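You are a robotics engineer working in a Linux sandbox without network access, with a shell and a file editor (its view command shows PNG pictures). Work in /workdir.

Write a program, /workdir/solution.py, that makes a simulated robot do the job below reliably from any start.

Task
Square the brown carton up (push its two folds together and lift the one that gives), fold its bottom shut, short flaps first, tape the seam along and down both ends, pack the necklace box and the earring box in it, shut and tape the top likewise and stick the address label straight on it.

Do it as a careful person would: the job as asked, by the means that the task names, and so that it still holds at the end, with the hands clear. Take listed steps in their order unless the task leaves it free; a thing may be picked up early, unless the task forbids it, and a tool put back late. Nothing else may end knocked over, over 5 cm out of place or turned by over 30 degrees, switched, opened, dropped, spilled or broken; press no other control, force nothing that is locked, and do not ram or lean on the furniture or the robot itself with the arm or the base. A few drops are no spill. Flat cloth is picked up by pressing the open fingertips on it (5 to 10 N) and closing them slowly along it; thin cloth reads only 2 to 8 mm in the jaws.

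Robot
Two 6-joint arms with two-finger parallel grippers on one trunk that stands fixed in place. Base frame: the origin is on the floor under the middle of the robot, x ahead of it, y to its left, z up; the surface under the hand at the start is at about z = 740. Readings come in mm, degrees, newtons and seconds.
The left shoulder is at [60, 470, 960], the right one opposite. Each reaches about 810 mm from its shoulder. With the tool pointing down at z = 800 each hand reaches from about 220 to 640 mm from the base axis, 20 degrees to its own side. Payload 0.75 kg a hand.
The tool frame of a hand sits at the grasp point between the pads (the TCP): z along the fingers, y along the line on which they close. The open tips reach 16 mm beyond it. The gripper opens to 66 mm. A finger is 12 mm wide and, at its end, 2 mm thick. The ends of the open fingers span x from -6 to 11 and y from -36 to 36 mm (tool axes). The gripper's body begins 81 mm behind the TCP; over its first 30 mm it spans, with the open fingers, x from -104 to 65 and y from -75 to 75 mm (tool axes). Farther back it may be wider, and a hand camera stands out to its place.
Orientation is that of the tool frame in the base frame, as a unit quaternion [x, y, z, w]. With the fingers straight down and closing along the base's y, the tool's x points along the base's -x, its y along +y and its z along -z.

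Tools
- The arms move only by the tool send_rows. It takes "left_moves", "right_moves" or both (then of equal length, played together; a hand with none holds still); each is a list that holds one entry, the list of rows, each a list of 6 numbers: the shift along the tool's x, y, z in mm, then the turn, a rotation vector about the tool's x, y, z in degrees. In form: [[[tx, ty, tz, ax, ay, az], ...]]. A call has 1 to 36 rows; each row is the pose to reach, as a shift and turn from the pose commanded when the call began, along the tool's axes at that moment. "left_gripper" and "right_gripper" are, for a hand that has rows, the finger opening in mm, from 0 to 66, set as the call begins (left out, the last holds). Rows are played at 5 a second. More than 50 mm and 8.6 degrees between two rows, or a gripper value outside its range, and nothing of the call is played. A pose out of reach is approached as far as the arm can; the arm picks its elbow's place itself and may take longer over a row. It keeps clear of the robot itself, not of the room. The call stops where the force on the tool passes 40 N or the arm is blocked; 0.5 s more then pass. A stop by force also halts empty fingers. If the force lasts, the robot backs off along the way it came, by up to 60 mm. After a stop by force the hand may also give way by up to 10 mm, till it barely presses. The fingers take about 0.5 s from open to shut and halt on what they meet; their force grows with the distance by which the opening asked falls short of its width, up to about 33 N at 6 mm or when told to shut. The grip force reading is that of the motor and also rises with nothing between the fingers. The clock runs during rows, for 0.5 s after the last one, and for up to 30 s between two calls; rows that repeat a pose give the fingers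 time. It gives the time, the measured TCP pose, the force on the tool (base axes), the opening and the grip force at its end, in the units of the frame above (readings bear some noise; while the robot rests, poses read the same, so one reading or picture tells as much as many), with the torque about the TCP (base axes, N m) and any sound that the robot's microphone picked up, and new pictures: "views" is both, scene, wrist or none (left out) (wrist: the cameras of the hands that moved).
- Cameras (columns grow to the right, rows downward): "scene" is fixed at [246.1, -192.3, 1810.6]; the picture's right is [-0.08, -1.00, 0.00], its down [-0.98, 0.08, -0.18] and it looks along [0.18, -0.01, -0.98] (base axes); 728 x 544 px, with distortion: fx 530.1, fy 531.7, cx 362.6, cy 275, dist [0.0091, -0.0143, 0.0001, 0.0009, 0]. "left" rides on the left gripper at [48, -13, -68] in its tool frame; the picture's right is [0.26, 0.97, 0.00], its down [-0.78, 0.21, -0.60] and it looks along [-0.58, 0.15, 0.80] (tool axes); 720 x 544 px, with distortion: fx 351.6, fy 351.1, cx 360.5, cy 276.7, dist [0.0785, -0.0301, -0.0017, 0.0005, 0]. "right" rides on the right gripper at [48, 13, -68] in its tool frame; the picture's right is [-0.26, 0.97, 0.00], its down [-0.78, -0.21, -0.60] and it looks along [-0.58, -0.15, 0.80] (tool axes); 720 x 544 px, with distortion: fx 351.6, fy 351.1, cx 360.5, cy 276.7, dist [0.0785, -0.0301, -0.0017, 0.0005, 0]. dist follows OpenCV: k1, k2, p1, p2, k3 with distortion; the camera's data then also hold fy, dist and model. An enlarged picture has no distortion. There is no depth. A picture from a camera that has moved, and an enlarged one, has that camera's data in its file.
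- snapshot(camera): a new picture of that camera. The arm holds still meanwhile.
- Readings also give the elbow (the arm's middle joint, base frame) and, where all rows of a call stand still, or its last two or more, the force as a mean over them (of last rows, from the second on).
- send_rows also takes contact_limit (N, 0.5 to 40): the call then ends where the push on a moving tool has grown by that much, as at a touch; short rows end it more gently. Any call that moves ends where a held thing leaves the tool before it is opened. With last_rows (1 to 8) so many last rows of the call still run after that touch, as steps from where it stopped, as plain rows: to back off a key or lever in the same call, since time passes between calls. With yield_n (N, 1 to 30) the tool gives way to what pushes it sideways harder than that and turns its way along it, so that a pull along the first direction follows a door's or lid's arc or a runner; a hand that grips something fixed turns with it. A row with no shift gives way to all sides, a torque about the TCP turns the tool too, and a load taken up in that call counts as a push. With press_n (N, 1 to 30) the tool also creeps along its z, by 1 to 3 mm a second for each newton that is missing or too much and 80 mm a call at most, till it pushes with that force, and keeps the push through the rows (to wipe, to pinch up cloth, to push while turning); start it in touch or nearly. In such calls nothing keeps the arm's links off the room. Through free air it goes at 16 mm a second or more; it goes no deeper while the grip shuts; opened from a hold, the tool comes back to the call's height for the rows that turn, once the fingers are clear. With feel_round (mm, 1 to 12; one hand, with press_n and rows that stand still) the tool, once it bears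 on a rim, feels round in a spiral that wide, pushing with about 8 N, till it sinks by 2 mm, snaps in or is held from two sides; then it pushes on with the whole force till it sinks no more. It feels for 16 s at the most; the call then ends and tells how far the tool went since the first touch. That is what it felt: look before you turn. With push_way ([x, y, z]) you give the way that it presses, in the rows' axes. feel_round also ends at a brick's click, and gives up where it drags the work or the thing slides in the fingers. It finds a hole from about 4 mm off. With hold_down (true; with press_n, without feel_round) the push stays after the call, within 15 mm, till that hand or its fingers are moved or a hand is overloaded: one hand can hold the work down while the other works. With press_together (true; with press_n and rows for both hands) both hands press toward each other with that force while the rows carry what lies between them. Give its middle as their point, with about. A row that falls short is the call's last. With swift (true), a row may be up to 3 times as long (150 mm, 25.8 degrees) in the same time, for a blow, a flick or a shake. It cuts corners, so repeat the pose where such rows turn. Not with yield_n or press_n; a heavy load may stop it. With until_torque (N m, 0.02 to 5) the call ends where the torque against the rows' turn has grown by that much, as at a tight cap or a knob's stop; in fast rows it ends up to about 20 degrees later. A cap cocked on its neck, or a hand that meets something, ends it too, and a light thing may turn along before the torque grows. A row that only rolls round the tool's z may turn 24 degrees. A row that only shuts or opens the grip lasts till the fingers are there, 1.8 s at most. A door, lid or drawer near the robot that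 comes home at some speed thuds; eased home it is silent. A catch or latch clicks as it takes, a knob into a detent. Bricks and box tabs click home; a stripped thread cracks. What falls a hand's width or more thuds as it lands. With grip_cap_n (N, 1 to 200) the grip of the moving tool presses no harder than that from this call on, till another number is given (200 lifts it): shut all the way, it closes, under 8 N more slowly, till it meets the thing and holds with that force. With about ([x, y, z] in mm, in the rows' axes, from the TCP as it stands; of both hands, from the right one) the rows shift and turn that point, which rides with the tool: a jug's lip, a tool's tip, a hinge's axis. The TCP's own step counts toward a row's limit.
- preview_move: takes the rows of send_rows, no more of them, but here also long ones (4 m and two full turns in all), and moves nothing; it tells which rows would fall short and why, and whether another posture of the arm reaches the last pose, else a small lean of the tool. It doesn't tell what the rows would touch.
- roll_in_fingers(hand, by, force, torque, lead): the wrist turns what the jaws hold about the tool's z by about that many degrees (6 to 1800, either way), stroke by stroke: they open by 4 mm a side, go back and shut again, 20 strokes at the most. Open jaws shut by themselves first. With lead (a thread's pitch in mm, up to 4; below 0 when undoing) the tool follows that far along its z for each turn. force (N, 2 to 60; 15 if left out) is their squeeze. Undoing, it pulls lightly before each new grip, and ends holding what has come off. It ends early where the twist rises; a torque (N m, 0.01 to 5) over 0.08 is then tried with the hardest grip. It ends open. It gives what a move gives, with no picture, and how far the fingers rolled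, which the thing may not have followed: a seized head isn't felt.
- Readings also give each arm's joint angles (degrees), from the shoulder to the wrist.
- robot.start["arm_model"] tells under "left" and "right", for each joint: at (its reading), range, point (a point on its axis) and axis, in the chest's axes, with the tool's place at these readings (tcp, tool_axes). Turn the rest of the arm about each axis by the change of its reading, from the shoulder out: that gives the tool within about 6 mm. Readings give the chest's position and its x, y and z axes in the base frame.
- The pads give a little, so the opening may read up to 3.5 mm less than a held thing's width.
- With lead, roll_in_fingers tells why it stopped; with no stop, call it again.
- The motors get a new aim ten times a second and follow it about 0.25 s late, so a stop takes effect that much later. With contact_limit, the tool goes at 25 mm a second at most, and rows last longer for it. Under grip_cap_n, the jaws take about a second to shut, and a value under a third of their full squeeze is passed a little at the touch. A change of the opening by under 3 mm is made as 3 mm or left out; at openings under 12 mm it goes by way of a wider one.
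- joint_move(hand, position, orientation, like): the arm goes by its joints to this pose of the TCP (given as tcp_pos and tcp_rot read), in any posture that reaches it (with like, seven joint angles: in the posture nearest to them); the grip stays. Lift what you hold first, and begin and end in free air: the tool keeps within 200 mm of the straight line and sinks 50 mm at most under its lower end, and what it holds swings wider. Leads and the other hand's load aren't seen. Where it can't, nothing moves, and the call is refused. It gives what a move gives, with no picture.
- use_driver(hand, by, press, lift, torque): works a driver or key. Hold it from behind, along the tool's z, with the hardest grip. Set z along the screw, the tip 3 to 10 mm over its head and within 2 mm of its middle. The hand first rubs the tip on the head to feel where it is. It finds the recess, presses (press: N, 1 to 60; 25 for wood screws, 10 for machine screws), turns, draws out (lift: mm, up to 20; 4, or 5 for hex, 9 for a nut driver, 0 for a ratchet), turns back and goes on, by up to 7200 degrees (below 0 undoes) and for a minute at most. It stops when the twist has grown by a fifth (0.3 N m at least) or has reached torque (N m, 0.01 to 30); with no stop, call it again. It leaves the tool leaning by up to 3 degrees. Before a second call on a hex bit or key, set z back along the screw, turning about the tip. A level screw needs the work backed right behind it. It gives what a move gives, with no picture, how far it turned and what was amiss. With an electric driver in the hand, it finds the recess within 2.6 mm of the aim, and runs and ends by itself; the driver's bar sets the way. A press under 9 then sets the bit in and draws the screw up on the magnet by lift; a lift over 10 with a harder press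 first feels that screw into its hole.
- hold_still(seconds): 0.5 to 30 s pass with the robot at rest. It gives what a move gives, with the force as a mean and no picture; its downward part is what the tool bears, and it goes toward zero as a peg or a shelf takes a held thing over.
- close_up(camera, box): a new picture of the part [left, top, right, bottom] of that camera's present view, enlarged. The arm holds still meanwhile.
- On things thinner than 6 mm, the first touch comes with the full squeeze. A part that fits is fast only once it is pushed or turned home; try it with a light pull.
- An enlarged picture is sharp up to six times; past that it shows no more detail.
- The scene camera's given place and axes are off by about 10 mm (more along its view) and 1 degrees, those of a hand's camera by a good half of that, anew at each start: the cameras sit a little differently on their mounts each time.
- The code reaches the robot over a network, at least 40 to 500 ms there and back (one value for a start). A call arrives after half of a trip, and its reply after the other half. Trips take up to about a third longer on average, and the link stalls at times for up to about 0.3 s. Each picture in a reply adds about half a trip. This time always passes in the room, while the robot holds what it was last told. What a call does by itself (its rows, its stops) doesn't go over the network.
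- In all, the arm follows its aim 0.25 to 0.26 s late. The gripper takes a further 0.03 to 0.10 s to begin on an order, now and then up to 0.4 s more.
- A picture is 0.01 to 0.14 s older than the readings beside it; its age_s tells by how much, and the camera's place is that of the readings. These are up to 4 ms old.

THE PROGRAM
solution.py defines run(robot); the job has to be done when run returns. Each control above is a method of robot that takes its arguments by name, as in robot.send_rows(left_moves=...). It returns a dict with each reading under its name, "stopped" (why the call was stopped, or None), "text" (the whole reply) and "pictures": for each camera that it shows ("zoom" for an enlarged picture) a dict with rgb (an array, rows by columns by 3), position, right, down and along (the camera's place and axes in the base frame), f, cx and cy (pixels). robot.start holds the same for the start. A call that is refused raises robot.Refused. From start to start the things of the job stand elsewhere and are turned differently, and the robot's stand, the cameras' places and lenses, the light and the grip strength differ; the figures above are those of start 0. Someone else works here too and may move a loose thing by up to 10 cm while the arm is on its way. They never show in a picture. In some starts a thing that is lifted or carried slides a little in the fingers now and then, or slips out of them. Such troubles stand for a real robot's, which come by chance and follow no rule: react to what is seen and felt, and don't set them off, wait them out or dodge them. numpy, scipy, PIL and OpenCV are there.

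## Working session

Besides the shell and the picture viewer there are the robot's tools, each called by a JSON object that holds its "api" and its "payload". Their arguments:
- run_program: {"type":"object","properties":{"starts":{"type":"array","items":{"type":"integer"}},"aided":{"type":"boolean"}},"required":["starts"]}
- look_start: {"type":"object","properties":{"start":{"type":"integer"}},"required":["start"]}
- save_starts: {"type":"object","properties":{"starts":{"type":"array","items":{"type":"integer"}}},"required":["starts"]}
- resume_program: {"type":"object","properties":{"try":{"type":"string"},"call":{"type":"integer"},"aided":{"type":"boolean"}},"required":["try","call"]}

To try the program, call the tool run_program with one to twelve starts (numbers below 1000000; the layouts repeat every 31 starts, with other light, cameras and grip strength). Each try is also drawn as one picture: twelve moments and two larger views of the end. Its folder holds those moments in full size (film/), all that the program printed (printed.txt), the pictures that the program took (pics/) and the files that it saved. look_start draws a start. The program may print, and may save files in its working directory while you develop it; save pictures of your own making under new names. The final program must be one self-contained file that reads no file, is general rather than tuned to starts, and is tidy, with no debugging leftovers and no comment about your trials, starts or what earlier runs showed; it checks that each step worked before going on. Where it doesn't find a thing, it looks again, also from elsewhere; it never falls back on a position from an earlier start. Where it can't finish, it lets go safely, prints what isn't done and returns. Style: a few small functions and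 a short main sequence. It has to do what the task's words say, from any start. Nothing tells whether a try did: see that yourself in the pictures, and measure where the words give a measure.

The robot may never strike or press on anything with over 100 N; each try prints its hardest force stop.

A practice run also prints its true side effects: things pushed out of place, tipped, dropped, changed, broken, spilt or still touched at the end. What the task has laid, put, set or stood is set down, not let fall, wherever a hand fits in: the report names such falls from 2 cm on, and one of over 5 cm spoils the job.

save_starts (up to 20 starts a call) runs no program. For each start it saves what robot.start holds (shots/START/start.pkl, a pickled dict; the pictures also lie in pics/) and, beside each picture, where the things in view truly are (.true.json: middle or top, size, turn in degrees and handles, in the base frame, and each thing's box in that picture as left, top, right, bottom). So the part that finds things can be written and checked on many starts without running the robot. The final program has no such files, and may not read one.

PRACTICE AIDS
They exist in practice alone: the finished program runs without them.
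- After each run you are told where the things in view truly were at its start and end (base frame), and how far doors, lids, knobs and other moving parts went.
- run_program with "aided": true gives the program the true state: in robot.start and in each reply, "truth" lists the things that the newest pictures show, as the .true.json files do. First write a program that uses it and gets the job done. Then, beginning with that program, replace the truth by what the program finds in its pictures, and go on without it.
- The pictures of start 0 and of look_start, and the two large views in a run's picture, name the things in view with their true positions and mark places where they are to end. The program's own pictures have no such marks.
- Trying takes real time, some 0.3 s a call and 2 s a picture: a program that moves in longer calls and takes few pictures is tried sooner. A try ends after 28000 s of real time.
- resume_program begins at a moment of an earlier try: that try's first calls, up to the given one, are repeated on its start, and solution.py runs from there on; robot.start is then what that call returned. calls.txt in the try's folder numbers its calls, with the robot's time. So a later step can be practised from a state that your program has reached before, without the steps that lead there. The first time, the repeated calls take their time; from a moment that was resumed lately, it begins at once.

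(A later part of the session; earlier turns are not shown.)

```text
truly, at the start (base frame, mm): brown carton middle [462.0, -119.0, 742.0], turned -68.0 degrees; necklace box middle [415.0, 78.0, 755.0], turned -114.0 degrees; brown carton inside top [421.0, -136.0, 818.0], turned -68.0 degrees; earring box middle [337.0, 200.0, 757.0], turned -150.0 degrees; address label middle [602.0, 91.0, 815.0], turned -80.0 degrees; brown carton left bottom flap middle [372.0, -123.0, 748.0], turned to 0.0 degrees (shut 90.0, open 0.0); brown carton front bottom flap middle [380.0, -152.0, 742.0], turned to 0.0 degrees (shut 90.0, open 0.0); brown carton left wall middle [451.0, -91.0, 748.0], turned to 2.0 degrees (shut 90.0, open 0.0); brown carton back bottom flap middle [435.0, -291.0, 751.0], turned to 0.0 degrees (shut 90.0, open 0.0); duster middle [386.0, 402.0, 760.0], its own corners [[372.0, 421.0, 741.0], [335.0, 330.0, 746.0], [440.0, 340.0, 741.0], [442.0, 512.0, 741.0]], 18% lying open; brown carton back wall middle [518.0, -259.0, 751.0], turned to 178.0 degrees (shut 90.0, open 0.0); brown carton left top flap middle [530.0, -60.0, 748.0], turned to 0.0 degrees (shut 90.0, open 0.0); label feeder middle [639.0, 98.0, 777.0], turned -80.0 degrees; brown carton front top flap middle [545.0, -86.0, 742.0], turned to 0.0 degrees (shut 90.0, open 0.0); brown carton back top flap middle [600.0, -226.0, 751.0], turned to 0.0 degrees (shut 90.0, open 0.0); silver dip jar middle [435.0, 550.0, 770.0], turned -90.0 degrees
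truly, at the end (base frame, mm): brown carton middle [452.0, 3.0, 792.0], turned -51.0 degrees; address label middle [421.0, -19.0, 845.0], turned -141.0 degrees
truly, parts that move: brown carton left bottom flap turns from 90 (shut) to 0 (open) degrees: 0 at the start, 0 to 157 on the way, 89.7 at the end; brown carton front bottom flap turns from 90 (shut) to 0 (open) degrees: 0 at the start, -2.3 to 90.5 on the way, 90 at the end; brown carton left wall turns from 90 (shut) to 0 (open) degrees: 2 at the start, 2 to 135 on the way, 87.9 at the end; brown carton back bottom flap turns from 90 (shut) to 0 (open) degrees: 0 at the start, -3.8 to 90.5 on the way, 90 at the end; brown carton back wall turns from 90 (shut) to 0 (open) degrees: 178 at the start, 45 to 178 on the way, 92.1 at the end; brown carton left top flap turns from 90 (shut) to 0 (open) degrees: 0 at the start, 0 to 144 on the way, 90 at the end; brown carton front top flap turns from 90 (shut) to 0 (open) degrees: 0 at the start, -39.1 to 90.3 on the way, 90.3 at the end; brown carton back top flap turns from 90 (shut) to 0 (open) degrees: 0 at the start, -37.4 to 90.3 on the way, 90.2 at the end
  call 324 ['release_gun', 'leave', '_logged_measure', 'measure']
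Trying again: the tape gun is not seen.
ALL STEPS RAN
calls 724 robot s 1845 real s 5355 cpu 832 MB 688

start 7: the program ran to its end; ended at 1949 s after 740 calls; force stops 0; side effects: none; picture: runs/093_start7/film.png
truly, at the start (base frame, mm): brown carton middle [415.0, -60.0, 742.0], turned -89.0 degrees; necklace box middle [366.0, 119.0, 755.0], turned -120.0 degrees; brown carton inside top [371.0, -61.0, 818.0], turned -89.0 degrees; earring box middle [341.0, 282.0, 757.0], turned -69.0 degrees; address label middle [501.0, 226.0, 815.0], turned -122.0 degrees; label feeder middle [533.0, 206.0, 777.0], turned -122.0 degrees; brown carton left bottom flap middle [330.0, -32.0, 748.0], turned to 0.0 degrees (shut 90.0, open 0.0); brown carton front bottom flap middle [327.0, -62.0, 742.0], turned to 0.0 degrees (shut 90.0, open 0.0); brown carton left wall middle [415.0, -30.0, 748.0], turned to 2.0 degrees (shut 90.0, open 0.0); brown carton back bottom flap middle [330.0, -212.0, 751.0], turned to 0.0 degrees (shut 90.0, open 0.0); brown carton back wall middle [419.0, -210.0, 751.0], turned to 178.0 degrees (shut 90.0, open 0.0); brown carton left top flap middle [500.0, -28.0, 748.0], turned to 0.0 degrees (shut 90.0, open 0.0); brown carton front top flap middle [504.0, -58.0, 742.0], turned to 0.0 degrees (shut 90.0, open 0.0); brown carton back top flap middle [508.0, -208.0, 751.0], turned to 0.0 degrees (shut 90.0, open 0.0); duster middle [336.0, 502.0, 760.0], its own corners [[322.0, 521.0, 741.0], [285.0, 430.0, 746.0], [390.0, 440.0, 741.0], [392.0, 612.0, 741.0]], 18% lying open
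truly, at the end (base frame, mm): brown carton middle [456.0, 31.0, 792.0], turned -48.0 degrees; address label middle [427.0, 5.0, 845.0], turned -140.0 degrees
truly, parts that move: brown carton left bottom flap turns from 90 (shut) to 0 (open) degrees: 0 at the start, 0 to 159.7 on the way, 89.7 at the end; brown carton front bottom flap turns from 90 (shut) to 0 (open) degrees: 0 at the start, -2.2 to 90.5 on the way, 90 at the end; brown carton left wall turns from 90 (shut) to 0 (open) degrees: 2 at the start, 2 to 135 on the way, 87.7 at the end; brown carton back bottom flap turns from 90 (shut) to 0 (open) degrees: 0 at the start, -3.7 to 90.5 on the way, 90 at the end; brown carton back wall turns from 90 (shut) to 0 (open) degrees: 178 at the start, 45 to 178 on the way, 92.3 at the end; brown carton left top flap turns from 90 (shut) to 0 (open) degrees: 0 at the start, 0 to 144 on the way, 90 at the end; brown carton front top flap turns from 90 (shut) to 0 (open) degrees: 0 at the start, -40.3 to 90.3 on the way, 90.3 at the end; brown carton back top flap turns from 90 (shut) to 0 (open) degrees: 0 at the start, -35.3 to 90.3 on the way, 90.2 at the end
  STOP 259s call 90 stopped in row 4 (left hand): the held thing left the tool; the commanded pose is now the 
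  call 92 ['pick_item', 'go', 'follow', 'play']
Trying again: stopped in row 4 (left hand): the held thing left the tool.
  call 123 ['make_room', 'clear_the_way', 'pick_item']
Trying again: the necklace box has moved.
  STOP 1478s call 554 stopped in row 2 (right hand): the held thing left the tool; the commanded pose is now the
ALL STEPS RAN
calls 740 robot s 1942 real s 4909 cpu 555 MB 394

start 15: the program ran to its end; ended at 2027 s after 694 calls; force stops 0; side effects: none; picture: runs/093_start15/film.png
truly, at the start (base frame, mm): brown carton middle [401.0, -67.0, 742.0], turned -97.0 degrees; necklace box middle [377.0, 185.0, 755.0], turned -130.0 degrees; brown carton inside top [357.0, -62.0, 818.0], turned -97.0 degrees; earring box middle [332.0, 294.0, 757.0], turned 110.0 degrees; address label middle [520.0, 235.0, 815.0], turned -89.0 degrees; brown carton left bottom flap middle [321.0, -27.0, 748.0], turned to 0.0 degrees (shut 90.0, open 0.0); brown carton front bottom flap middle [313.0, -56.0, 742.0], turned to 0.0 degrees (shut 90.0, open 0.0); brown carton left wall middle [405.0, -37.0, 748.0], turned to 2.0 degrees (shut 90.0, open 0.0); brown carton back bottom flap middle [294.0, -205.0, 751.0], turned to 0.0 degrees (shut 90.0, open 0.0); label feeder middle [558.0, 235.0, 777.0], turned -89.0 degrees; brown carton back wall middle [382.0, -216.0, 751.0], turned to 178.0 degrees (shut 90.0, open 0.0); brown carton left top flap middle [489.0, -48.0, 748.0], turned to 0.0 degrees (shut 90.0, open 0.0); brown carton front top flap middle [489.0, -79.0, 742.0], turned to 0.0 degrees (shut 90.0, open 0.0); duster middle [336.0, 502.0, 760.0], its own corners [[322.0, 521.0, 741.0], [285.0, 430.0, 746.0], [390.0, 440.0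, 741.0], [392.0, 612.0, 741.0]], 18% lying open; brown carton back top flap middle [470.0, -227.0, 751.0], turned to 0.0 degrees (shut 90.0, open 0.0)
truly, at the end (base frame, mm): brown carton middle [470.0, 19.0, 792.0], turned -51.0 degrees; address label middle [438.0, -11.0, 845.0], turned -141.0 degrees
truly, parts that move: brown carton left bottom flap turns from 90 (shut) to 0 (open) degrees: 0 at the start, 0 to 159.7 on the way, 89.7 at the end; brown carton front bottom flap turns from 90 (shut) to 0 (open) degrees: 0 at the start, -2.3 to 90.6 on the way, 90 at the end; brown carton left wall turns from 90 (shut) to 0 (open) degrees: 2 at the start, 2 to 135 on the way, 88.2 at the end; brown carton back bottom flap turns from 90 (shut) to 0 (open) degrees: 0 at the start, -3.2 to 90.6 on the way, 90 at the end; brown carton back wall turns from 90 (shut) to 0 (open) degrees: 178 at the start, 45 to 178 on the way, 91.8 at the end; brown carton left top flap turns from 90 (shut) to 0 (open) degrees: 0 at the start, 0 to 155.8 on the way, 94.5 at the end; brown carton front top flap turns from 90 (shut) to 0 (open) degrees: 0 at the start, -35.3 to 90.4 on the way, 90.3 at the end; brown carton back top flap turns from 90 (shut) to 0 (open) degrees: 0 at the start, -38.3 to 90.4 on the way, 90.2 at the end
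ALL STEPS RAN
calls 694 robot s 2020 real s 4986 cpu 554 MB 463

start 16: the program ran to its end; ended at 1767 s after 670 calls; force stops 0; side effects: none; picture: runs/093_start16/film.png
truly, at the start (base frame, mm): brown carton middle [406.0, -79.0, 742.0], turned -67.0 degrees; necklace box middle [359.0, 101.0, 755.0], turned 90.0 degrees; brown carton inside top [365.0, -96.0, 818.0], turned -67.0 degrees; earring box middle [500.0, 202.0, 757.0], turned -149.0 degrees; address label middle [607.0, 109.0, 815.0], turned -55.0 degrees; brown carton left bottom flap middle [316.0, -85.0, 748.0], turned to 0.0 degrees (shut 90.0, open 0.0); brown carton front bottom flap middle [324.0, -114.0, 742.0], turned to 0.0 degrees (shut 90.0, open 0.0); brown carton left wall middle [394.0, -51.0, 748.0], turned to 2.0 degrees (shut 90.0, open 0.0); brown carton back bottom flap middle [383.0, -251.0, 751.0], turned to 0.0 degrees (shut 90.0, open 0.0); brown carton left top flap middle [472.0, -17.0, 748.0], turned to 0.0 degrees (shut 90.0, open 0.0); brown carton back wall middle [465.0, -216.0, 751.0], turned to 178.0 degrees (shut 90.0, open 0.0); label feeder middle [638.0, 131.0, 777.0], turned -55.0 degrees; brown carton front top flap middle [487.0, -43.0, 742.0], turned to 0.0 degrees (shut 90.0, open 0.0); brown carton back top flap middle [546.0, -181.0, 751.0], turned to 0.0 degrees (shut 90.0, open 0.0); duster middle [436.0, 502.0, 760.0], its own corners [[422.0, 521.0, 741.0], [385.0, 430.0, 746.0], [490.0, 440.0, 741.0], [492.0, 612.0, 741.0]], 18% lying open
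truly, at the end (base frame, mm): brown carton middle [469.0, 13.0, 792.0], turned -51.0 degrees; address label middle [443.0, -13.0, 845.0], turned -141.0 degrees
truly, parts that move: brown carton left bottom flap turns from 90 (shut) to 0 (open) degrees: 0 at the start, 0 to 159.3 on the way, 89.7 at the end; brown carton front bottom flap turns from 90 (shut) to 0 (open) degrees: 0 at the start, -2.3 to 90.6 on the way, 90 at the end; brown carton left wall turns from 90 (shut) to 0 (open) degrees: 2 at the start, 2 to 135 on the way, 88.1 at the end; brown carton back bottom flap turns from 90 (shut) to 0 (open) degrees: 0 at the start, -3.8 to 90.5 on the way, 90 at the end; brown carton left top flap turns from 90 (shut) to 0 (open) degrees: 0 at the start, 0 to 159.4 on the way, 96.8 at the end; brown carton back wall turns from 90 (shut) to 0 (open) degrees: 178 at the start, 45 to 178 on the way, 91.9 at the end; brown carton front top flap turns from 90 (shut) to 0 (open) degrees: 0 at the start, -34.7 to 90.3 on the way, 90.3 at the end; brown carton back top flap turns from 90 (shut) to 0 (open) degrees: 0 at the start, -40 to 90.4 on the way, 90.2 at the end
  STOP 607s call 220 stopped in row 2 (right hand): the held thing left the tool; the commanded pose is now the
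  call 321 ['release_gun', 'leave', '_logged_measure', 'measure']
Trying again: the tape gun is not seen.
ALL STEPS RAN
calls 670 robot s 1761 real s 4588 cpu 489 MB 396

start 23: the program ran to its end; ended at 1749 s after 705 calls; force stops 0; side effects: none; picture: runs/093_start23/film.png
truly, at the start (base frame, mm): brown carton middle [507.0, -187.0, 742.0], turned -67.0 degrees; necklace box middle [412.0, 1.0, 755.0], turned -97.0 degrees; brown carton inside top [466.0, -204.0, 818.0], turned -67.0 degrees; earring box middle [360.0, 125.0, 757.0], turned 144.0 degrees; address label middle [542.0, 64.0, 815.0], turned -92.0 degrees; brown carton back bottom flap middle [483.0, -359.0, 751.0], turned to 0.0 degrees (shut 90.0, open 0.0); brown carton front bottom flap middle [425.0, -221.0, 742.0], turned to 0.0 degrees (shut 90.0, open 0.0); brown carton left bottom flap middle [417.0, -192.0, 748.0], turned to 0.0 degrees (shut 90.0, open 0.0); brown carton back wall middle [565.0, -325.0, 751.0], turned to 178.0 degrees (shut 90.0, open 0.0); brown carton left wall middle [495.0, -159.0, 748.0], turned to 2.0 degrees (shut 90.0, open 0.0); brown carton back top flap middle [647.0, -291.0, 751.0], turned to 0.0 degrees (shut 90.0, open 0.0); brown carton front top flap middle [589.0, -153.0, 742.0], turned to 0.0 degrees (shut 90.0, open 0.0); brown carton left top flap middle [574.0, -126.0, 748.0], turned to 0.0 degrees (shut 90.0, open 0.0); red tape gun middle [569.0, -560.0, 769.0], turned 5.0 degrees; label feeder middle [580.0, 63.0, 777.0], turned -92.0 degrees
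truly, at the end (base frame, mm): brown carton middle [468.0, 19.0, 792.0], turned -51.0 degrees; address label middle [437.0, -2.0, 845.0], turned -142.0 degrees
truly, parts that move: brown carton back bottom flap turns from 90 (shut) to 0 (open) degrees: 0 at the start, -4 to 90.6 on the way, 90 at the end; brown carton front bottom flap turns from 90 (shut) to 0 (open) degrees: 0 at the start, -2.1 to 90.6 on the way, 90 at the end; brown carton left bottom flap turns from 90 (shut) to 0 (open) degrees: 0 at the start, 0 to 163.7 on the way, 89.7 at the end; brown carton back wall turns from 90 (shut) to 0 (open) degrees: 178 at the start, 45 to 178 on the way, 92.2 at the end; brown carton left wall turns from 90 (shut) to 0 (open) degrees: 2 at the start, 2 to 135 on the way, 87.8 at the end; brown carton back top flap turns from 90 (shut) to 0 (open) degrees: 0 at the start, -40 to 90.3 on the way, 90.2 at the end; brown carton front top flap turns from 90 (shut) to 0 (open) degrees: 0 at the start, -42.8 to 90.3 on the way, 90.3 at the end; brown carton left top flap turns from 90 (shut) to 0 (open) degrees: 0 at the start, 0 to 143.9 on the way, 90 at the end
  STOP 545s call 214 stopped in row 2 (right hand): the held thing left the tool; the commanded pose is now the
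  STOP 591s call 229 stopped in row 1 (right hand): the held thing left the tool; the commanded pose is now the
  SHORT 1704s call 685 ["left hand out of reach, approached as far as the arm can: row 1 (row 1: the arm can't take that pose from this posture; short by 0.0 mm and 3.0 degree"]
  SHORT 1712s call 688 ["left hand out of reach, approached as far as the arm can: row 16 (row 16: the arm can't take that pose from this posture; short by 13.0 mm and 4.0 deg"]
ALL STEPS RAN
calls 705 robot s 1745 real s 4682 cpu 490 MB 400

start 25: the program ran to its end; ended at 2015 s after 784 calls; force stops 0; side effects: none; picture: runs/093_start25/film.png
truly, at the start (base frame, mm): brown carton middle [367.0, -68.0, 742.0], turned -68.0 degrees; necklace box middle [388.0, 177.0, 755.0], turned -49.0 degrees; brown carton inside top [326.0, -85.0, 818.0], turned -68.0 degrees; earring box middle [313.0, 322.0, 757.0], turned 32.0 degrees; address label middle [551.0, 129.0, 815.0], turned -102.0 degrees; brown carton left bottom flap middle [277.0, -72.0, 748.0], turned to 0.0 degrees (shut 90.0, open 0.0); brown carton left wall middle [356.0, -40.0, 748.0], turned to 2.0 degrees (shut 90.0, open 0.0); brown carton front bottom flap middle [285.0, -101.0, 742.0], turned to 0.0 degrees (shut 90.0, open 0.0); brown carton left top flap middle [435.0, -8.0, 748.0], turned to 0.0 degrees (shut 90.0, open 0.0); brown carton front top flap middle [450.0, -34.0, 742.0], turned to 0.0 degrees (shut 90.0, open 0.0); brown carton back bottom flap middle [341.0, -240.0, 751.0], turned to 0.0 degrees (shut 90.0, open 0.0); brown carton back wall middle [424.0, -207.0, 751.0], turned to 178.0 degrees (shut 90.0, open 0.0); label feeder middle [588.0, 121.0, 777.0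], turned -102.0 degrees; brown carton back top flap middle [506.0, -173.0, 751.0], turned to 0.0 degrees (shut 90.0, open 0.0)
truly, at the end (base frame, mm): brown carton middle [454.0, 9.0, 792.0], turned -50.0 degrees; address label middle [422.0, -16.0, 845.0], turned -140.0 degrees
truly, parts that move: brown carton left bottom flap turns from 90 (shut) to 0 (open) degrees: 0 at the start, 0 to 161 on the way, 89.7 at the end; brown carton left wall turns from 90 (shut) to 0 (open) degrees: 2 at the start, 2 to 135 on the way, 87.7 at the end; brown carton front bottom flap turns from 90 (shut) to 0 (open) degrees: 0 at the start, -2.4 to 90.5 on the way, 90 at the end; brown carton left top flap turns from 90 (shut) to 0 (open) degrees: 0 at the start, 0 to 144.2 on the way, 90 at the end; brown carton front top flap turns from 90 (shut) to 0 (open) degrees: 0 at the start, -41 to 90.3 on the way, 90.3 at the end; brown carton back bottom flap turns from 90 (shut) to 0 (open) degrees: 0 at the start, -4.5 to 90.6 on the way, 90 at the end; brown carton back wall turns from 90 (shut) to 0 (open) degrees: 178 at the start, 45 to 178 on the way, 92.3 at the end; brown carton back top flap turns from 90 (shut) to 0 (open) degrees: 0 at the start, -36.3 to 90.3 on the way, 90.2 at the end
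  STOP 920s call 323 stopped in row 29 (right hand): the held thing left the tool; the commanded pose is now th
  call 325 ['put_gun_down', 'go', 'follow', 'play']
Trying again: stopped in row 29 (right hand): the held thing left the tool.
  STOP 1040s call 376 stopped in row 19 (right hand): the held thing left the tool; the commanded pose is now th
  call 378 ['flip_gun', 'go', 'follow', 'play']
Trying again: stopped in row 19 (right hand): the held thing left the tool.
ALL STEPS RAN
calls 784 robot s 2009 real s 5395 cpu 689 MB 671

start 26: the program ran to its end; ended at 1831 s after 716 calls; force stops 0; side effects: none; picture: runs/093_start26/film.png
truly, at the start (base frame, mm): brown carton middle [424.0, -93.0, 742.0], turned -71.0 degrees; necklace box middle [471.0, 117.0, 755.0], turned -5.0 degrees; brown carton inside top [382.0, -108.0, 818.0], turned -71.0 degrees; earring box middle [377.0, 137.0, 757.0], turned -53.0 degrees; address label middle [573.0, 122.0, 815.0], turned -76.0 degrees; brown carton back bottom flap middle [389.0, -264.0, 751.0], turned to 0.0 degrees (shut 90.0, open 0.0); brown carton front bottom flap middle [340.0, -123.0, 742.0], turned to 0.0 degrees (shut 90.0, open 0.0); brown carton back wall middle [473.0, -235.0, 751.0], turned to 178.0 degrees (shut 90.0, open 0.0); brown carton left bottom flap middle [334.0, -93.0, 748.0], turned to 0.0 degrees (shut 90.0, open 0.0); brown carton left wall middle [414.0, -65.0, 748.0], turned to 2.0 degrees (shut 90.0, open 0.0); brown carton back top flap middle [557.0, -206.0, 751.0], turned to 0.0 degrees (shut 90.0, open 0.0); brown carton front top flap middle [508.0, -64.0, 742.0], turned to 0.0 degrees (shut 90.0, open 0.0); brown carton left top flap middle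 [495.0, -37.0, 748.0], turned to 0.0 degrees (shut 90.0, open 0.0); duster middle [436.0, 402.0, 760.0], its own corners [[422.0, 421.0, 741.0], [385.0, 330.0, 746.0], [490.0, 340.0, 741.0], [492.0, 512.0, 741.0]], 18% lying open; label feeder middle [609.0, 131.0, 777.0], turned -76.0 degrees
truly, at the end (base frame, mm): brown carton middle [460.0, 11.0, 792.0], turned -49.0 degrees; address label middle [560.0, 66.0, 768.0], turned -164.0 degrees; label feeder middle [610.0, 131.0, 777.0], turned -76.0 degrees; brown carton front top flap middle [431.0, -14.0, 843.0], turned to 90.5 degrees (shut 90.0, open 0.0); brown carton left top flap middle [360.0, 12.0, 834.0], turned to 98.5 degrees (shut 90.0, open 0.0); brown carton left wall middle [334.0, 39.0, 792.0], turned to 87.8 degrees (shut 90.0, open 0.0); brown carton back top flap middle [377.0, -69.0, 843.0], turned to 90.3 degrees (shut 90.0, open 0.0); brown carton right top flap middle [448.0, -94.0, 838.0], turned to 92.3 degrees (shut 90.0, open 0.0); duster middle [436.0, 402.0, 760.0], its own corners [[422.0, 421.0, 741.0], [385.0, 330.0, 746.0], [490.0, 340.0, 741.0], [492.0, 512.0, 741.0]], 18% lying open; brown carton right wall middle [474.0, -122.0, 792.0], turned to 87.8 degrees (shut 90.0, open 0.0); brown carton back wall middle [348.0, -94.0, 792.0], turned to 92.2 degrees (shut 90.0, open 0.0); silver dip jar middle [485.0, 550.0, 770.0], turned -90.0 degrees
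truly, parts that move: brown carton back bottom flap turns from 90 (shut) to 0 (open) degrees: 0 at the start, -2.8 to 90.6 on the way, 90 at the end; brown carton front bottom flap turns from 90 (shut) to 0 (open) degrees: 0 at the start, -2.2 to 90.5 on the way, 90 at the end; brown carton back wall turns from 90 (shut) to 0 (open) degrees: 178 at the start, 45 to 178 on the way, 92.2 at the end; brown carton left bottom flap turns from 90 (shut) to 0 (open) degrees: 0 at the start, 0 to 163.3 on the way, 89.7 at the end; brown carton left wall turns from 90 (shut) to 0 (open) degrees: 2 at the start, 2 to 135 on the way, 87.8 at the end; brown carton back top flap turns from 90 (shut) to 0 (open) degrees: 0 at the start, -38.4 to 90.4 on the way, 90.3 at the end; brown carton front top flap turns from 90 (shut) to 0 (open) degrees: 0 at the start, -40.6 to 90.6 on the way, 90.5 at the end; brown carton left top flap turns from 90 (shut) to 0 (open) degrees: 0 at the start, 0 to 162 on the way, 98.5 at the end
  STOP 582s call 217 stopped in row 2 (right hand): the held thing left the tool; the commanded pose is now the
  call 625 ['peel_label', 'engage', '_logged_measure', 'measure']
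Trying again: the label feeder is not seen.
  call 647 ['peel_label', 'engage', '_logged_measure', 'measure']
Trying again: the label feeder is not seen.
  call 669 ['peel_label', 'engage', '_logged_measure', 'measure']
Trying again: the label feeder is not seen.
  call 691 ['peel_label', 'engage', '_logged_measure', 'measure']
Trying again: the label feeder is not seen.
  call 713 ['peel_label', 'engage', '_logged_measure', 'measure']
FAILED 8 stick the label on Lost('the label feeder is not seen')
calls 716 robot s 1824 real s 4685 cpu 530 MB 400

start 13: the program ran to its end; ended at 1638 s after 657 calls; force stops 0; side effects: none; picture: runs/093_start13/film.png
truly, at the start (base frame, mm): brown carton middle [427.0, -158.0, 742.0], turned -87.0 degrees; necklace box middle [468.0, 36.0, 755.0], turned 142.0 degrees; brown carton inside top [382.0, -160.0, 818.0], turned -87.0 degrees; earring box middle [361.0, 168.0, 757.0], turned 55.0 degrees; address label middle [573.0, 146.0, 815.0], turned -88.0 degrees; brown carton left bottom flap middle [340.0, -132.0, 748.0], turned to 0.0 degrees (shut 90.0, open 0.0); brown carton front bottom flap middle [338.0, -163.0, 742.0], turned to 0.0 degrees (shut 90.0, open 0.0); brown carton left wall middle [425.0, -128.0, 748.0], turned to 2.0 degrees (shut 90.0, open 0.0); label feeder middle [611.0, 147.0, 777.0], turned -88.0 degrees; brown carton back bottom flap middle [345.0, -312.0, 751.0], turned to 0.0 degrees (shut 90.0, open 0.0); brown carton back wall middle [434.0, -308.0, 751.0], turned to 178.0 degrees (shut 90.0, open 0.0); brown carton left top flap middle [510.0, -124.0, 748.0], turned to 0.0 degrees (shut 90.0, open 0.0); duster middle [436.0, 402.0, 760.0], its own corners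 [[422.0, 421.0, 741.0], [385.0, 330.0, 746.0], [490.0, 340.0, 741.0], [492.0, 512.0, 741.0]], 18% lying open; brown carton front top flap middle [515.0, -154.0, 742.0], turned to 0.0 degrees (shut 90.0, open 0.0); brown carton back top flap middle [523.0, -304.0, 751.0], turned to 0.0 degrees (shut 90.0, open 0.0)
truly, at the end (base frame, mm): brown carton middle [466.0, 4.0, 792.0], turned -52.0 degrees; address label middle [441.0, -13.0, 845.0], turned -140.0 degrees
truly, parts that move: brown carton left bottom flap turns from 90 (shut) to 0 (open) degrees: 0 at the start, 0 to 159.5 on the way, 89.7 at the end; brown carton front bottom flap turns from 90 (shut) to 0 (open) degrees: 0 at the start, -2.2 to 90.5 on the way, 90 at the end; brown carton left wall turns from 90 (shut) to 0 (open) degrees: 2 at the start, 2 to 135 on the way, 87.8 at the end; brown carton back bottom flap turns from 90 (shut) to 0 (open) degrees: 0 at the start, -3.7 to 90.5 on the way, 90 at the end; brown carton back wall turns from 90 (shut) to 0 (open) degrees: 178 at the start, 45 to 178 on the way, 92.2 at the end; brown carton left top flap turns from 90 (shut) to 0 (open) degrees: 0 at the start, 0 to 158.9 on the way, 96.5 at the end; brown carton front top flap turns from 90 (shut) to 0 (open) degrees: 0 at the start, -41.3 to 90.5 on the way, 90.4 at the end; brown carton back top flap turns from 90 (shut) to 0 (open) degrees: 0 at the start, -36.6 to 90.4 on the way, 90.3 at the end
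  STOP 542s call 210 stopped in row 2 (right hand): the held thing left the tool; the commanded pose is now the
ALL STEPS RAN
calls 657 robot s 1634 real s 4536 cpu 474 MB 396

start 0: the program ran to its end; ended at 2034 s after 772 calls; force stops 0; side effects: none; picture: runs/093_start0/film.png
truly, at the start (base frame, mm): brown carton middle [374.0, -156.0, 742.0], turned -81.0 degrees; necklace box middle [393.0, 24.0, 755.0], turned 120.0 degrees; brown carton inside top [330.0, -163.0, 818.0], turned -81.0 degrees; earring box middle [369.0, 173.0, 757.0], turned 145.0 degrees; address label middle [564.0, 72.0, 815.0], turned -60.0 degrees; brown carton left bottom flap middle [285.0, -140.0, 748.0], turned to 0.0 degrees (shut 90.0, open 0.0); brown carton left wall middle [369.0, -126.0, 748.0], turned to 2.0 degrees (shut 90.0, open 0.0); brown carton front bottom flap middle [286.0, -170.0, 742.0], turned to 0.0 degrees (shut 90.0, open 0.0); brown carton left top flap middle [453.0, -113.0, 748.0], turned to 0.0 degrees (shut 90.0, open 0.0); brown carton front top flap middle [461.0, -142.0, 742.0], turned to 0.0 degrees (shut 90.0, open 0.0); brown carton back bottom flap middle [310.0, -318.0, 751.0], turned to 0.0 degrees (shut 90.0, open 0.0); brown carton back wall middle [398.0, -304.0, 751.0], turned to 178.0 degrees (shut 90.0, open 0.0); brown carton back top flap middle [485.0, -290.0, 751.0], turned to 0.0 degrees (shut 90.0, open 0.0); label feeder middle [597.0, 91.0, 777.0], turned -60.0 degrees; duster middle [386.0, 402.0, 760.0], its own corners [[372.0, 421.0, 741.0], [335.0, 330.0, 746.0], [440.0, 340.0, 741.0], [442.0, 512.0, 741.0]], 18% lying open
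truly, at the end (base frame, mm): brown carton middle [574.0, -131.0, 792.0], turned -29.0 degrees; address label middle [564.0, 72.0, 815.0], turned -60.0 degrees
truly, parts that move: brown carton left bottom flap turns from 90 (shut) to 0 (open) degrees: 0 at the start, 0 to 157.9 on the way, 89.7 at the end; brown carton left wall turns from 90 (shut) to 0 (open) degrees: 2 at the start, 2 to 135 on the way, 88.1 at the end; brown carton front bottom flap turns from 90 (shut) to 0 (open) degrees: 0 at the start, -2.2 to 90.5 on the way, 90 at the end; brown carton left top flap turns from 90 (shut) to 0 (open) degrees: 0 at the start, 0 to 157.5 on the way, 95.4 at the end; brown carton front top flap turns from 90 (shut) to 0 (open) degrees: 0 at the start, -37.1 to 90.5 on the way, 90.4 at the end; brown carton back bottom flap turns from 90 (shut) to 0 (open) degrees: 0 at the start, -3.6 to 90.6 on the way, 90 at the end; brown carton back wall turns from 90 (shut) to 0 (open) degrees: 178 at the start, 45 to 178 on the way, 91.9 at the end; brown carton back top flap turns from 90 (shut) to 0 (open) degrees: 0 at the start, -39.4 to 90.4 on the way, 90.2 at the end
  STOP 670s call 249 stopped in row 2 (right hand): the held thing left the tool; the commanded pose is now the
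  call 480 ['pack_boxes', 'pack_item', 'pick_item']
Trying again: the earring box has moved.
  STOP 1890s call 700 stopped in row 16 (right hand): the held thing left the tool; the commanded pose is now th
  call 702 ['put_gun_down', 'go', 'follow', 'play']
Trying again: stopped in row 16 (right hand): the held thing left the tool.
  call 739 ['engage', 'planner', '_logged_plan', '__init__']
Trying again: the right hand has no room to work.
  call 749 ['engage', 'planner', '_logged_plan', '__init__']
Trying again: the right hand has no room to work.
  call 759 ['engage', 'planner', '_logged_plan', '__init__']
Trying again: the right hand has no room to work.
  call 769 ['engage', 'planner', '_logged_plan', '__init__']
FAILED 6 fold and tape the top NoWay('the right hand has no room to work')
calls 772 robot s 2020 real s 5215 cpu 599 MB 590
```

```bash
cd /workdir; python3 dev/tp.py 093; grep -h " sq \| force " runs/093_start*/log.txt | sed 's/ \+/ /g' | cut -c1-150
```

```text
 0  271 s3 F [-4,7 t5 s0.8 e-8,-1,-7] T1(9) T0(4) T3(4) W1(-2) W2(-5)
 0  323 s3 N [4,13 t7 s1.6 e-2,7,-6] W0(0) W2(0) T1(4) T0(4) T4(4)
 0  580 s6 F [0,0 t-0 s0.5 e-9,0,-4] [14,-4 t10 s0.9 e3,1,-8] T1(-3) T0(2) T2(1) W0(-2) W0(-4) W0(-1) W0(-5) W0(-4) W0(-6)
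 0  643 s6 N [1,-18 t4 s1.3 e-8,11,0] W1(0) W0(0) W0(1) W0(0) W1(8) W0(0) T0(-2) T0(-8) T0(-15) T0(-19) T0(-24) T0(-9) T0(-14) T0(-11) T0(2) T0(-6) T0(5) T0(5) T0(-6) !stopped in row
11  213 s3 F [-1,7 t4 s1.2 e-3,5,-4] T1(5) T0(6) T0(3) T2(2) W1(-2) W2(-3)
11  265 s3 N [3,8 t4 s2.2 e-2,13,-4] W0(0) W2(-1) T1(4) T0(3) T3(5)
11  489 s6 F [3,6 t4 s1.3 e-2,6,-4] T1(4) T0(4) T2(3) W1(1) W2(-3)
11  539 s6 N [5,10 t6 s2.1 e-2,14,-5] W1(1) W2(0) T1(5) T1(2) T3(2)
12  231 s3 F [0,0 t-0 s0.4 e-6,2,-3] [8,8 t2 s1.2 e2,-1,5] T1(-1) T0(0) T2(-10) W1(-2) W2(-4)
12  290 s3 N [7,14 t3 s1.4 e-1,8,9] W1(-2) W1(1) T1(3) T0(3) T3(3) !the tape gun i
13  232 s3 F [-4,8 t3 s1.2 e-4,4,-1] T1(5) T1(5) T0(3) T2(2) W1(-4) W1(-3)
13  283 s3 N [2,11 t5 s2.1 e-1,8,-1] W0(-2) W2(0) T1(2) T0(2) T3(2)
13  502 s6 F [4,11 t5 s1.2 e3,4,-2] T1(-1) T0(2) T2(2) W1(-4) W2(-3)
13  555 s6 N [1,13 t6 s2.0 e-2,8,-2] W1(0) W2(1) T1(4) T0(4) T3(4)
15  225 s3 F [0,0 t2 s1.3 e-4,2,-1] T1(6) T0(1) T3(-1) W1(-3) W2(-4)
15  274 s3 N [5,6 t5 s2.1 e-1,11,-1] W0(2) W2(0) T1(4) T0(5) T3(4)
15  534 s6 F [6,1 t1 s1.3 e4,2,-5] T0(-2) T1(2) T2(0) W1(-2) W2(-3)
15  586 s6 N [5,6 t4 s2.2 e0,9,-2] W1(0) W2(-1) T1(3) T0(3) T4(3)
16  229 s3 F [0,0 t-0 s0.5 e-6,1,-5] [4,8 t6 s1.2 e-2,1,3] T1(4) T0(3) T3(-1) W1(-1) W2(-3)
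16  283 s3 N [7,12 t8 s1.4 e-1,4,2] W0(0) W2(0) T1(8) T0(2) T3(2) !the tape gun i
16  509 s6 F [0,0 t-0 s0.5 e-6,2,-6] [2,8 t6 s1.2 e-4,2,2] T1(4) T0(4) T3(0) W1(-1) W3(-4)
16  567 s6 N [4,12 t7 s1.2 e-2,4,3] W1(0) W2(0) T1(6) T0(2) T3(1)
21  275 s3 F [-5,4 t3 s1.2 e-3,-3,2] T1(5) T0(2) T3(2) W1(-2) W2(-4)
21  328 s3 N [0,7 t4 s2.0 e-1,-2,2] W1(-1) W2(-2) T1(4) T0(4) T3(4)
21  577 s6 F [1,7 t2 s1.1 e1,-3,2] T1(1) T0(1) T3(0) W1(-3) W2(-6)
21  628 s6 N [-1,11 t4 s2.0 e-4,-2,4] W1(-1) W2(-1) T1(7) T1(2) T3(2)
23  238 s3 F [-5,20 t9 s1.2 e-9,1,0] T0(9) T0(1) T3(-2) W1(-3) W2(-3)
23  294 s3 N [-4,25 t11 s2.2 e-8,11,0] W0(2) W2(0) T1(11) T0(2) T1(3) T1(2) T0(2) T4(2)
23  543 s6 F [-3,14 t2 s1.3 e-10,0,1] T1(10) T0(1) T3(-1) W1(-3) W3(-4)
23  593 s6 N [0,15 t3 s2.2 e-8,3,0] W1(3) W2(0) T0(10) T0(2) T3(4)
25  237 s3 F [-2,12 t4 s1.2 e-5,-4,-2] T1(6) T1(3) T2(-2) W1(0) W2(-2)
25  288 s3 N [2,15 t6 s2.1 e-2,-2,-3] W0(0) W2(0) T1(5) T0(2) T3(2) !stopped in row
25  622 s6 F [-2,10 t4 s1.2 e-4,-4,-2] T1(5) T0(2) T3(0) W1(0) W3(-4)
25  676 s6 N [0,14 t6 s2.1 e-4,-1,-2] W1(0) W2(2) T1(6) T1(2) T3(3)
26  239 s3 F [-4,11 t3 s1.3 e-5,-1,1] T1(6) T1(4) T2(-2) W1(-3) W1(-4)
26  290 s3 N [-1,13 t5 s2.2 e-3,3,1] W0(-2) W2(0) T1(6) T0(2) T3(2)
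26  514 s6 F [-5,10 t4 s1.2 e-5,-1,2] T1(6) T0(3) T2(2) W1(-2) W2(-3)
26  567 s6 N [-3,13 t6 s2.1 e-5,2,2] W1(-1) W2(1) T1(7) T0(2) T3(3)
 3  227 s3 F [0,0 t-0 s0.5 e-3,1,-14] [0,12 t6 s1.2 e-4,1,-2] T1(5) T1(3) T2(-1) W1(-1) W1(-3)
 3  283 s3 N [3,14 t6 s1.3 e-2,4,-2] W0(0) W2(2) T1(5) T0(2) T3(2) !the tape gun i
 3  538 s6 F [0,0 t-0 s0.3 e-3,0,-10] [2,9 t3 s1.1 e-2,1,-1] T1(2) T0(3) T3(2) W1(0) W3(-2)
 3  594 s6 N [1,12 t5 s1.3 e-4,4,-2] W1(1) W2(2) T1(6) T0(2) T4(3)
 7  290 s3 F [0,0 t-0 s0.4 e-10,0,-13] [7,10 t5 s1.2 e-5,-1,-3] T1(4) T0(4) T3(-2) W1(-1) W2(-3)
 7  349 s3 N [10,15 t9 s1.3 e0,8,-2] W0(0) W2(0) T0(6) T0(2) T4(0)
 7  576 s6 F [0,0 t-0 s0.4 e-8,1,-16] [11,15 t8 s1.1 e0,0,-1] T1(3) T0(3) T3(1) W1(-3) W3(-2)
 7  634 s6 N [10,17 t9 s1.3 e-1,9,-2] W1(1) W2(0) T1(6) T0(2) T3(0)
181 455s sq 15 (4, 16) 14.3 [468.0, -200.0, 742.0] give 0.8 felt -0.0 -0.5 le[1. 0.9 0.5] re[-3.5 -0.3 -1. ]
183 458s sq 31 (8, 16) 31.1 [468.0, -200.0, 742.0] give 1.4 felt -0.0 -0.5 le[0.6 0.7 0.2] re[-0.8 -0.6 1. ]
333 927s force left 34 J3 50 ['bear_down', 'tape_near_half']
338 944s force right 29 J3 47 ['tape_near_half', 'shut_and_tape']
345 961s force right 30 J3 47 ['settle', 'settle']
630 1694s force right 34 J3 47 ['roll_on_wall', 'tape_far_half']
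634 1706s force right 29 J3 49 ['roll_on_wall', 'tape_far_half']
657 1769s force right 33 J3 48 ['settle', 'settle']
660 1775s force right 32 J3 50 ['roll_on_wall', 'tape_near_half']
662 1782s force right 29 J3 51 ['roll_on_wall', 'tape_near_half']
663 1785s force right 33 J3 50 ['roll_on_wall', 'tape_near_half']
668 1802s force right 30 J3 54 ['tape_near_half', 'shut_and_tape']
674 1819s force right 30 J3 48 ['tape_near_half', 'shut_and_tape']
121 304s sq 15 (4, 16) 13.0 [473.0, -55.0, 743.0] give 1.0 felt -3.6 -2.6 le[-0.8 0.3 0.7] re[ 0.5 -0.5 1. ]
123 306s sq 31 (8, 16) 31.7 [473.0, -55.0, 742.0] give 0.2 felt -3.6 -2.6 le[-0.5 -0.2 1.1] re[1.2 0.4 3. ]
221 610s force left 32 J3 29 ['swing', 'travel']
251 688s force right 30 J3 50 ['tape_far_half', 'shut_and_tape']
273 749s force left 30 J3 39 ['swing', 'travel']
277 758s force left 33 J3 45 ['bear_down', 'tape_near_half']
278 764s force right 30 J3 47 ['tape_near_half', 'shut_and_tape']
280 766s force right 34 J3 47 ['settle', 'settle']
283 775s force right 31 J3 46 ['roll_on_wall', 'tape_near_half']
284 776s force right 32 J3 51 ['tape_near_half', 'shut_and_tape']
290 793s force right 31 J3 50 ['tape_near_half', 'shut_and_tape']
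291 794s force right 31 J3 49 ['settle', 'settle']
292 795s force right 30 J3 50 ['settle', 'settle']
293 796s force right 30 J3 50 ['settle', 'settle']
294 797s force right 30 J3 47 ['land_roller', 'roll_on_top']
315 855s force right 29 J3 40 ['swing', 'travel']
402 1072s force left 31 J3 35 ['swing', 'travel']
408 1081s force left 30 J3 51 ['settle', 'settle']
409 1082s force left 32 J3 51 ['settle', 'settle']
434 1127s force left 33 J3 34 ['swing', 'travel']
527 1378s force right 29 J3 60 ['land_roller', 'roll_on_top']
552 1447s force right 30 J3 45 ['tape_near_half', 'shut_and_tape']
558 1459s force right 30 J3 51 ['tape_near_half', 'shut_and_tape']
567 1478s force right 29 J3 48 ['settle', 'settle']
590 1532s force right 31 J3 40 ['swing', 'travel']
142 342s sq 15 (4, 16) 15.8 [460.0, -196.0, 742.0] give -0.6 felt -8.2 -3.9 le[ 0.8 -1.2 0.3] re[-2.1 -0.1 3.1]
144 344s sq 31 (8, 16) 31.4 [460.0, -196.0, 742.0] give -0.6 felt -8.2 -3.9 le[ 0.4 -1.1 0. ] re[-0.2 0.1 1.9]
308 817s force right 32 J3 49 ['roll_on_wall', 'tape_near_half']
309 818s force right 32 J3 47 ['tape_near_half', 'shut_and_tape']
310 823s force right 30 J3 46 ['tape_near_half', 'shut_and_tape']
316 836s force right 32 J3 49 ['settle', 'settle']
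323 850s force right 32 J3 46 ['park_gun', 'tape_near_half']
375 1022s force right 30 J3 42 ['swing', 'travel']
457 1295s force left 30 J3 31 ['rise', 'let_go']
490 1446s force left 30 J3 32 ['rise', 'let_go']
523 1598s force left 29 J3 28 ['rise', 'let_go']
23 71s force left 29 J3 41 ['swing', 'glance']
143 341s sq 15 (4, 16) 5.8 [451.0, -127.0, 749.0] give 0.8 felt 2.3 0.9 le[ 0.5 -0.2 0. ] re[-0.5 -0.7 2.1]
145 343s sq 31 (8, 16) 30.8 [452.0, -128.0, 742.0] give -0.8 felt 2.3 0.9 le[ 0.5 -0.6 0.7] re[0.4 0.3 1.2]
269 717s force right 29 J3 53 ['tape_far_half', 'shut_and_tape']
293 781s force left 36 J3 49 ['bear_down', 'tape_near_half']
294 787s force right 31 J3 47 ['tape_near_half', 'shut_and_tape']
295 788s force right 34 J3 45 ['settle', 'settle']
297 790s force right 32 J3 46 ['settle', 'settle']
299 797s force right 31 J3 47 ['roll_on_wall', 'tape_near_half']
300 799s force right 30 J3 50 ['tape_near_half', 'shut_and_tape']
307 815s force right 32 J3 52 ['settle', 'settle']
393 1044s force left 31 J3 40 ['push_flaps', 'spread_long_flaps']
394 1045s force left 31 J3 31 ['spread_long_flaps', 'pack_boxes']
395 1046s force left 34 J3 33 ['rise', 'leave']
416 1092s force left 30 J3 35 ['swing', 'travel']
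454 1156s force left 29 J3 55 ['settle', 'settle']
567 1462s force right 30 J3 48 ['tape_near_half', 'shut_and_tape']
570 1471s force right 33 J3 50 ['tape_near_half', 'shut_and_tape']
577 1487s force right 30 J3 49 ['settle', 'settle']
650 1628s force right 33 J3 33 ['rise', 'leave']
23 79s force left 30 J3 32 ['swing', 'glance']
137 382s sq 15 (4, 16) 11.1 [455.0, -123.0, 745.0] give -0.3 felt -4.3 -1.9 le[-0.9 -0. 0.7] re[1.2 0.5 1.8]
139 385s sq 31 (8, 16) 31.5 [455.0, -124.0, 742.0] give -1.8 felt -4.3 -1.9 le[-0.8 -0.5 1. ] re[1.1 1.6 1.6]
261 797s force right 29 J3 54 ['tape_far_half', 'shut_and_tape']
286 877s force right 30 J3 49 ['settle', 'settle']
287 878s force right 33 J3 48 ['settle', 'settle']
288 880s force right 31 J3 48 ['settle', 'settle']
290 888s force right 31 J3 47 ['roll_on_wall', 'tape_near_half']
291 890s force right 30 J3 51 ['tape_near_half', 'shut_and_tape']
297 907s force right 32 J3 49 ['tape_near_half', 'shut_and_tape']
301 913s force right 32 J3 47 ['land_roller', 'roll_on_top']
407 1245s force left 29 J3 44 ['push_flaps', 'spread_long_flaps']
430 1296s force left 30 J3 38 ['swing', 'travel']
462 1361s force left 31 J3 39 ['swing', 'travel']
496 1488s force right 30 J3 43 ['swing', 'travel']
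497 1491s force right 32 J3 31 ['swing', 'travel']
498 1493s force right 33 J3 42 ['swing', 'travel']
522 1577s force right 31 J3 34 ['swing', 'travel']
526 1587s force right 29 J3 46 ['crimp', 'shut_and_tape']
578 1744s force right 30 J3 49 ['tape_far_half', 'shut_and_tape']
599 1806s force right 31 J3 52 ['settle', 'settle']
600 1808s force right 29 J3 52 ['settle', 'settle']
601 1812s force right 34 J3 53 ['roll_on_wall', 'tape_near_half']
603 1817s force right 32 J3 47 ['tape_near_half', 'shut_and_tape']
611 1838s force right 33 J3 47 ['land_roller', 'roll_on_top']
612 1839s force right 29 J3 49 ['land_roller', 'roll_on_top']
615 1850s force right 31 J3 53 ['park_gun', 'tape_near_half']
138 357s sq 15 (4, 16) 14.8 [450.0, -127.0, 742.0] give 0.1 felt -0.9 -1.4 le[-0.5 -0. 1.3] re[-2.2 -0.7 0.1]
140 359s sq 31 (8, 16) 31.6 [451.0, -127.0, 742.0] give -0.7 felt -0.9 -1.4 le[-0.4 -0.2 1.6] re[-0.7 0.3 1. ]
237 670s force left 32 J3 32 ['swing', 'travel']
295 828s force left 32 J3 55 ['bear_down', 'tape_near_half']
299 843s force right 32 J3 45 ['tape_near_half', 'shut_and_tape']
308 864s force right 31 J3 49 ['land_roller', 'roll_on_top']
398 1106s force left 29 J3 42 ['swing', 'travel']
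403 1122s force left 29 J3 46 ['push_flaps', 'spread_long_flaps']
453 1225s force left 30 J3 38 ['swing', 'travel']
460 1236s force left 29 J3 55 ['settle', 'settle']
461 1237s force left 30 J3 55 ['settle', 'settle']
580 1568s force right 30 J3 46 ['tape_near_half', 'shut_and_tape']
582 1576s force right 31 J3 51 ['roll_on_wall', 'tape_near_half']
583 1577s force right 31 J3 48 ['tape_near_half', 'shut_and_tape']
589 1594s force right 31 J3 48 ['tape_near_half', 'shut_and_tape']
595 1607s force right 31 J3 47 ['park_gun', 'tape_near_half']
142 440s sq 15 (4, 16) 16.1 [409.0, -286.0, 742.0] give 0.8 felt -1.6 -0.5 le[ 1.3 -0.6 0.5] re[-2. -1. 2.7]
144 442s sq 31 (8, 16) 31.7 [410.0, -286.0, 742.0] give 1.0 felt -1.6 -0.5 le[ 1.4 -0.4 0.1] re[-0.8 -1.2 1.3]
175 558s TROUBLE Trouble('stopped in row 20 (right hand): the force on the tool passed its limit at 43 N (the readings are from after the stop)') ['sq
276 900s force left 29 J3 40 ['swing', 'travel']
320 1035s force right 29 J3 47 ['tape_far_half', 'shut_and_tape']
321 1037s force right 33 J3 49 ['roll_on_wall', 'tape_far_half']
351 1128s force right 29 J3 49 ['tape_near_half', 'shut_and_tape']
353 1131s force right 29 J3 50 ['settle', 'settle']
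414 1318s TROUBLE Trouble('stopped in row 3 (left hand): the force on the tool passed its limit at 40 N (the readings are from after the stop)') ['tur
469 1459s force left 31 J3 32 ['rise', 'leave']
147 355s sq 15 (4, 16) 15.2 [466.0, -200.0, 742.0] give -1.4 felt 7.4 5.7 le[ 0.4 -0. 1.2] re[-5. 1. 0.3]
149 357s sq 31 (8, 16) 31.2 [466.0, -201.0, 742.0] give -1.9 felt 7.4 5.7 le[ 0.5 -1. 2.2] re[-3.3 0.6 1.1]
288 753s force right 34 J3 46 ['roll_on_wall', 'tape_far_half']
306 802s force right 31 J3 47 ['tape_near_half', 'shut_and_tape']
307 804s force right 33 J3 47 ['settle', 'settle']
308 807s force right 30 J3 46 ['roll_on_wall', 'tape_near_half']
309 811s force right 32 J3 46 ['roll_on_wall', 'tape_near_half']
318 832s force right 31 J3 48 ['land_roller', 'roll_on_top']
531 1359s force right 30 J3 38 ['swing', 'travel']
605 1552s force left 31 J3 61 ['bear_down', 'tape_near_half']
606 1558s force right 31 J3 48 ['tape_near_half', 'shut_and_tape']
609 1566s force right 30 J3 46 ['roll_on_wall', 'tape_near_half']
610 1568s force right 33 J3 51 ['tape_near_half', 'shut_and_tape']
616 1584s force right 30 J3 54 ['tape_near_half', 'shut_and_tape']
618 1586s force right 32 J3 52 ['settle', 'settle']
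150 402s sq 15 (4, 16) 15.8 [464.0, -201.0, 743.0] give 3.0 felt 2.2 1.3 le[2.3 1.8 1.1] re[-1.8 -1. 2.9]
152 404s sq 31 (8, 16) 31.7 [464.0, -201.0, 742.0] give 2.5 felt 2.2 1.3 le[2.2 1.5 1.7] re[-0.1 -1.2 1.7]
305 872s force right 30 J3 53 ['roll_on_wall', 'tape_near_half']
95 252s force left 30 J3 74 ['settle', 'settle']
96 254s force left 33 J3 74 ['settle', 'settle']
150 375s sq 15 (4, 16) 13.4 [462.0, -200.0, 743.0] give -1.4 felt 3.3 1.8 le[-0.9 -0.4 0.5] re[-1.6 1.1 1.3]
152 377s sq 31 (8, 16) 31.8 [463.0, -200.0, 742.0] give -2.3 felt 3.3 1.8 le[-0.7 -1.3 1.5] re[0.2 1.1 1.4]
247 691s force left 31 J3 28 ['swing', 'travel']
282 785s force right 30 J3 46 ['tape_far_half', 'shut_and_tape']
302 838s force left 36 J3 55 ['bear_down', 'tape_near_half']
304 845s force right 32 J3 46 ['settle', 'settle']
305 846s force right 31 J3 46 ['settle', 'settle']
308 856s force right 30 J3 50 ['tape_near_half', 'shut_and_tape']
315 874s force right 31 J3 46 ['land_roller', 'roll_on_top']
404 1116s force left 30 J3 26 ['rise', 'leave']
425 1164s force left 30 J3 36 ['swing', 'travel']
559 1494s force right 31 J3 45 ['tape_far_half', 'shut_and_tape']
561 1500s force right 31 J3 54 ['roll_on_wall', 'tape_far_half']
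583 1560s force right 32 J3 49 ['roll_on_wall', 'tape_near_half']
584 1562s force right 32 J3 47 ['tape_near_half', 'shut_and_tape']
586 1569s force right 32 J3 48 ['tape_near_half', 'shut_and_tape']
139 343s sq 15 (4, 16) 14.4 [455.0, -126.0, 742.0] give 0.5 felt 1.0 -0.2 le[2. 0.2 0.6] re[-3.4 -1.6 -0.5]
141 345s sq 31 (8, 16) 31.8 [456.0, -126.0, 742.0] give -0.7 felt 1.0 -0.2 le[ 2.8 -0.8 2. ] re[ 0.1 -0.5 2.4]
235 643s force left 32 J3 37 ['swing', 'travel']
293 796s force left 29 J3 51 ['tape_near_half', 'shut_and_tape']
294 799s force left 32 J3 51 ['bear_down', 'tape_near_half']
299 811s force right 34 J3 50 ['roll_on_wall', 'tape_near_half']
300 815s force right 30 J3 50 ['roll_on_wall', 'tape_near_half']
301 816s force right 31 J3 48 ['tape_near_half', 'shut_and_tape']
453 1235s force left 32 J3 39 ['swing', 'travel']
607 1613s force right 30 J3 46 ['tape_near_half', 'shut_and_tape']
608 1614s force right 35 J3 47 ['settle', 'settle']
610 1616s force right 33 J3 45 ['settle', 'settle']
612 1624s force right 31 J3 46 ['roll_on_wall', 'tape_near_half']
623 1646s force right 32 J3 45 ['land_roller', 'roll_on_top']
627 1656s force right 32 J3 46 ['park_gun', 'tape_near_half']
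202 513s sq 15 (4, 16) 12.8 [469.0, -92.0, 744.0] give 2.3 felt -1.9 -2.4 le[0.8 2.1 0.3] re[1.2 0. 1.8]
204 516s sq 31 (8, 16) 31.5 [469.0, -92.0, 742.0] give 1.7 felt -1.9 -2.4 le[0.8 1.9 0.2] re[1.6 0.6 1.9]
298 829s force left 32 J3 40 ['swing', 'travel']
484 1323s force left 32 J3 37 ['swing', 'travel']
518 1385s force left 31 J3 36 ['swing', 'travel']
525 1397s force left 30 J3 52 ['settle', 'settle']
651 1750s force right 33 J3 49 ['roll_on_wall', 'tape_near_half']
652 1755s force right 29 J3 46 ['roll_on_wall', 'tape_near_half']
```

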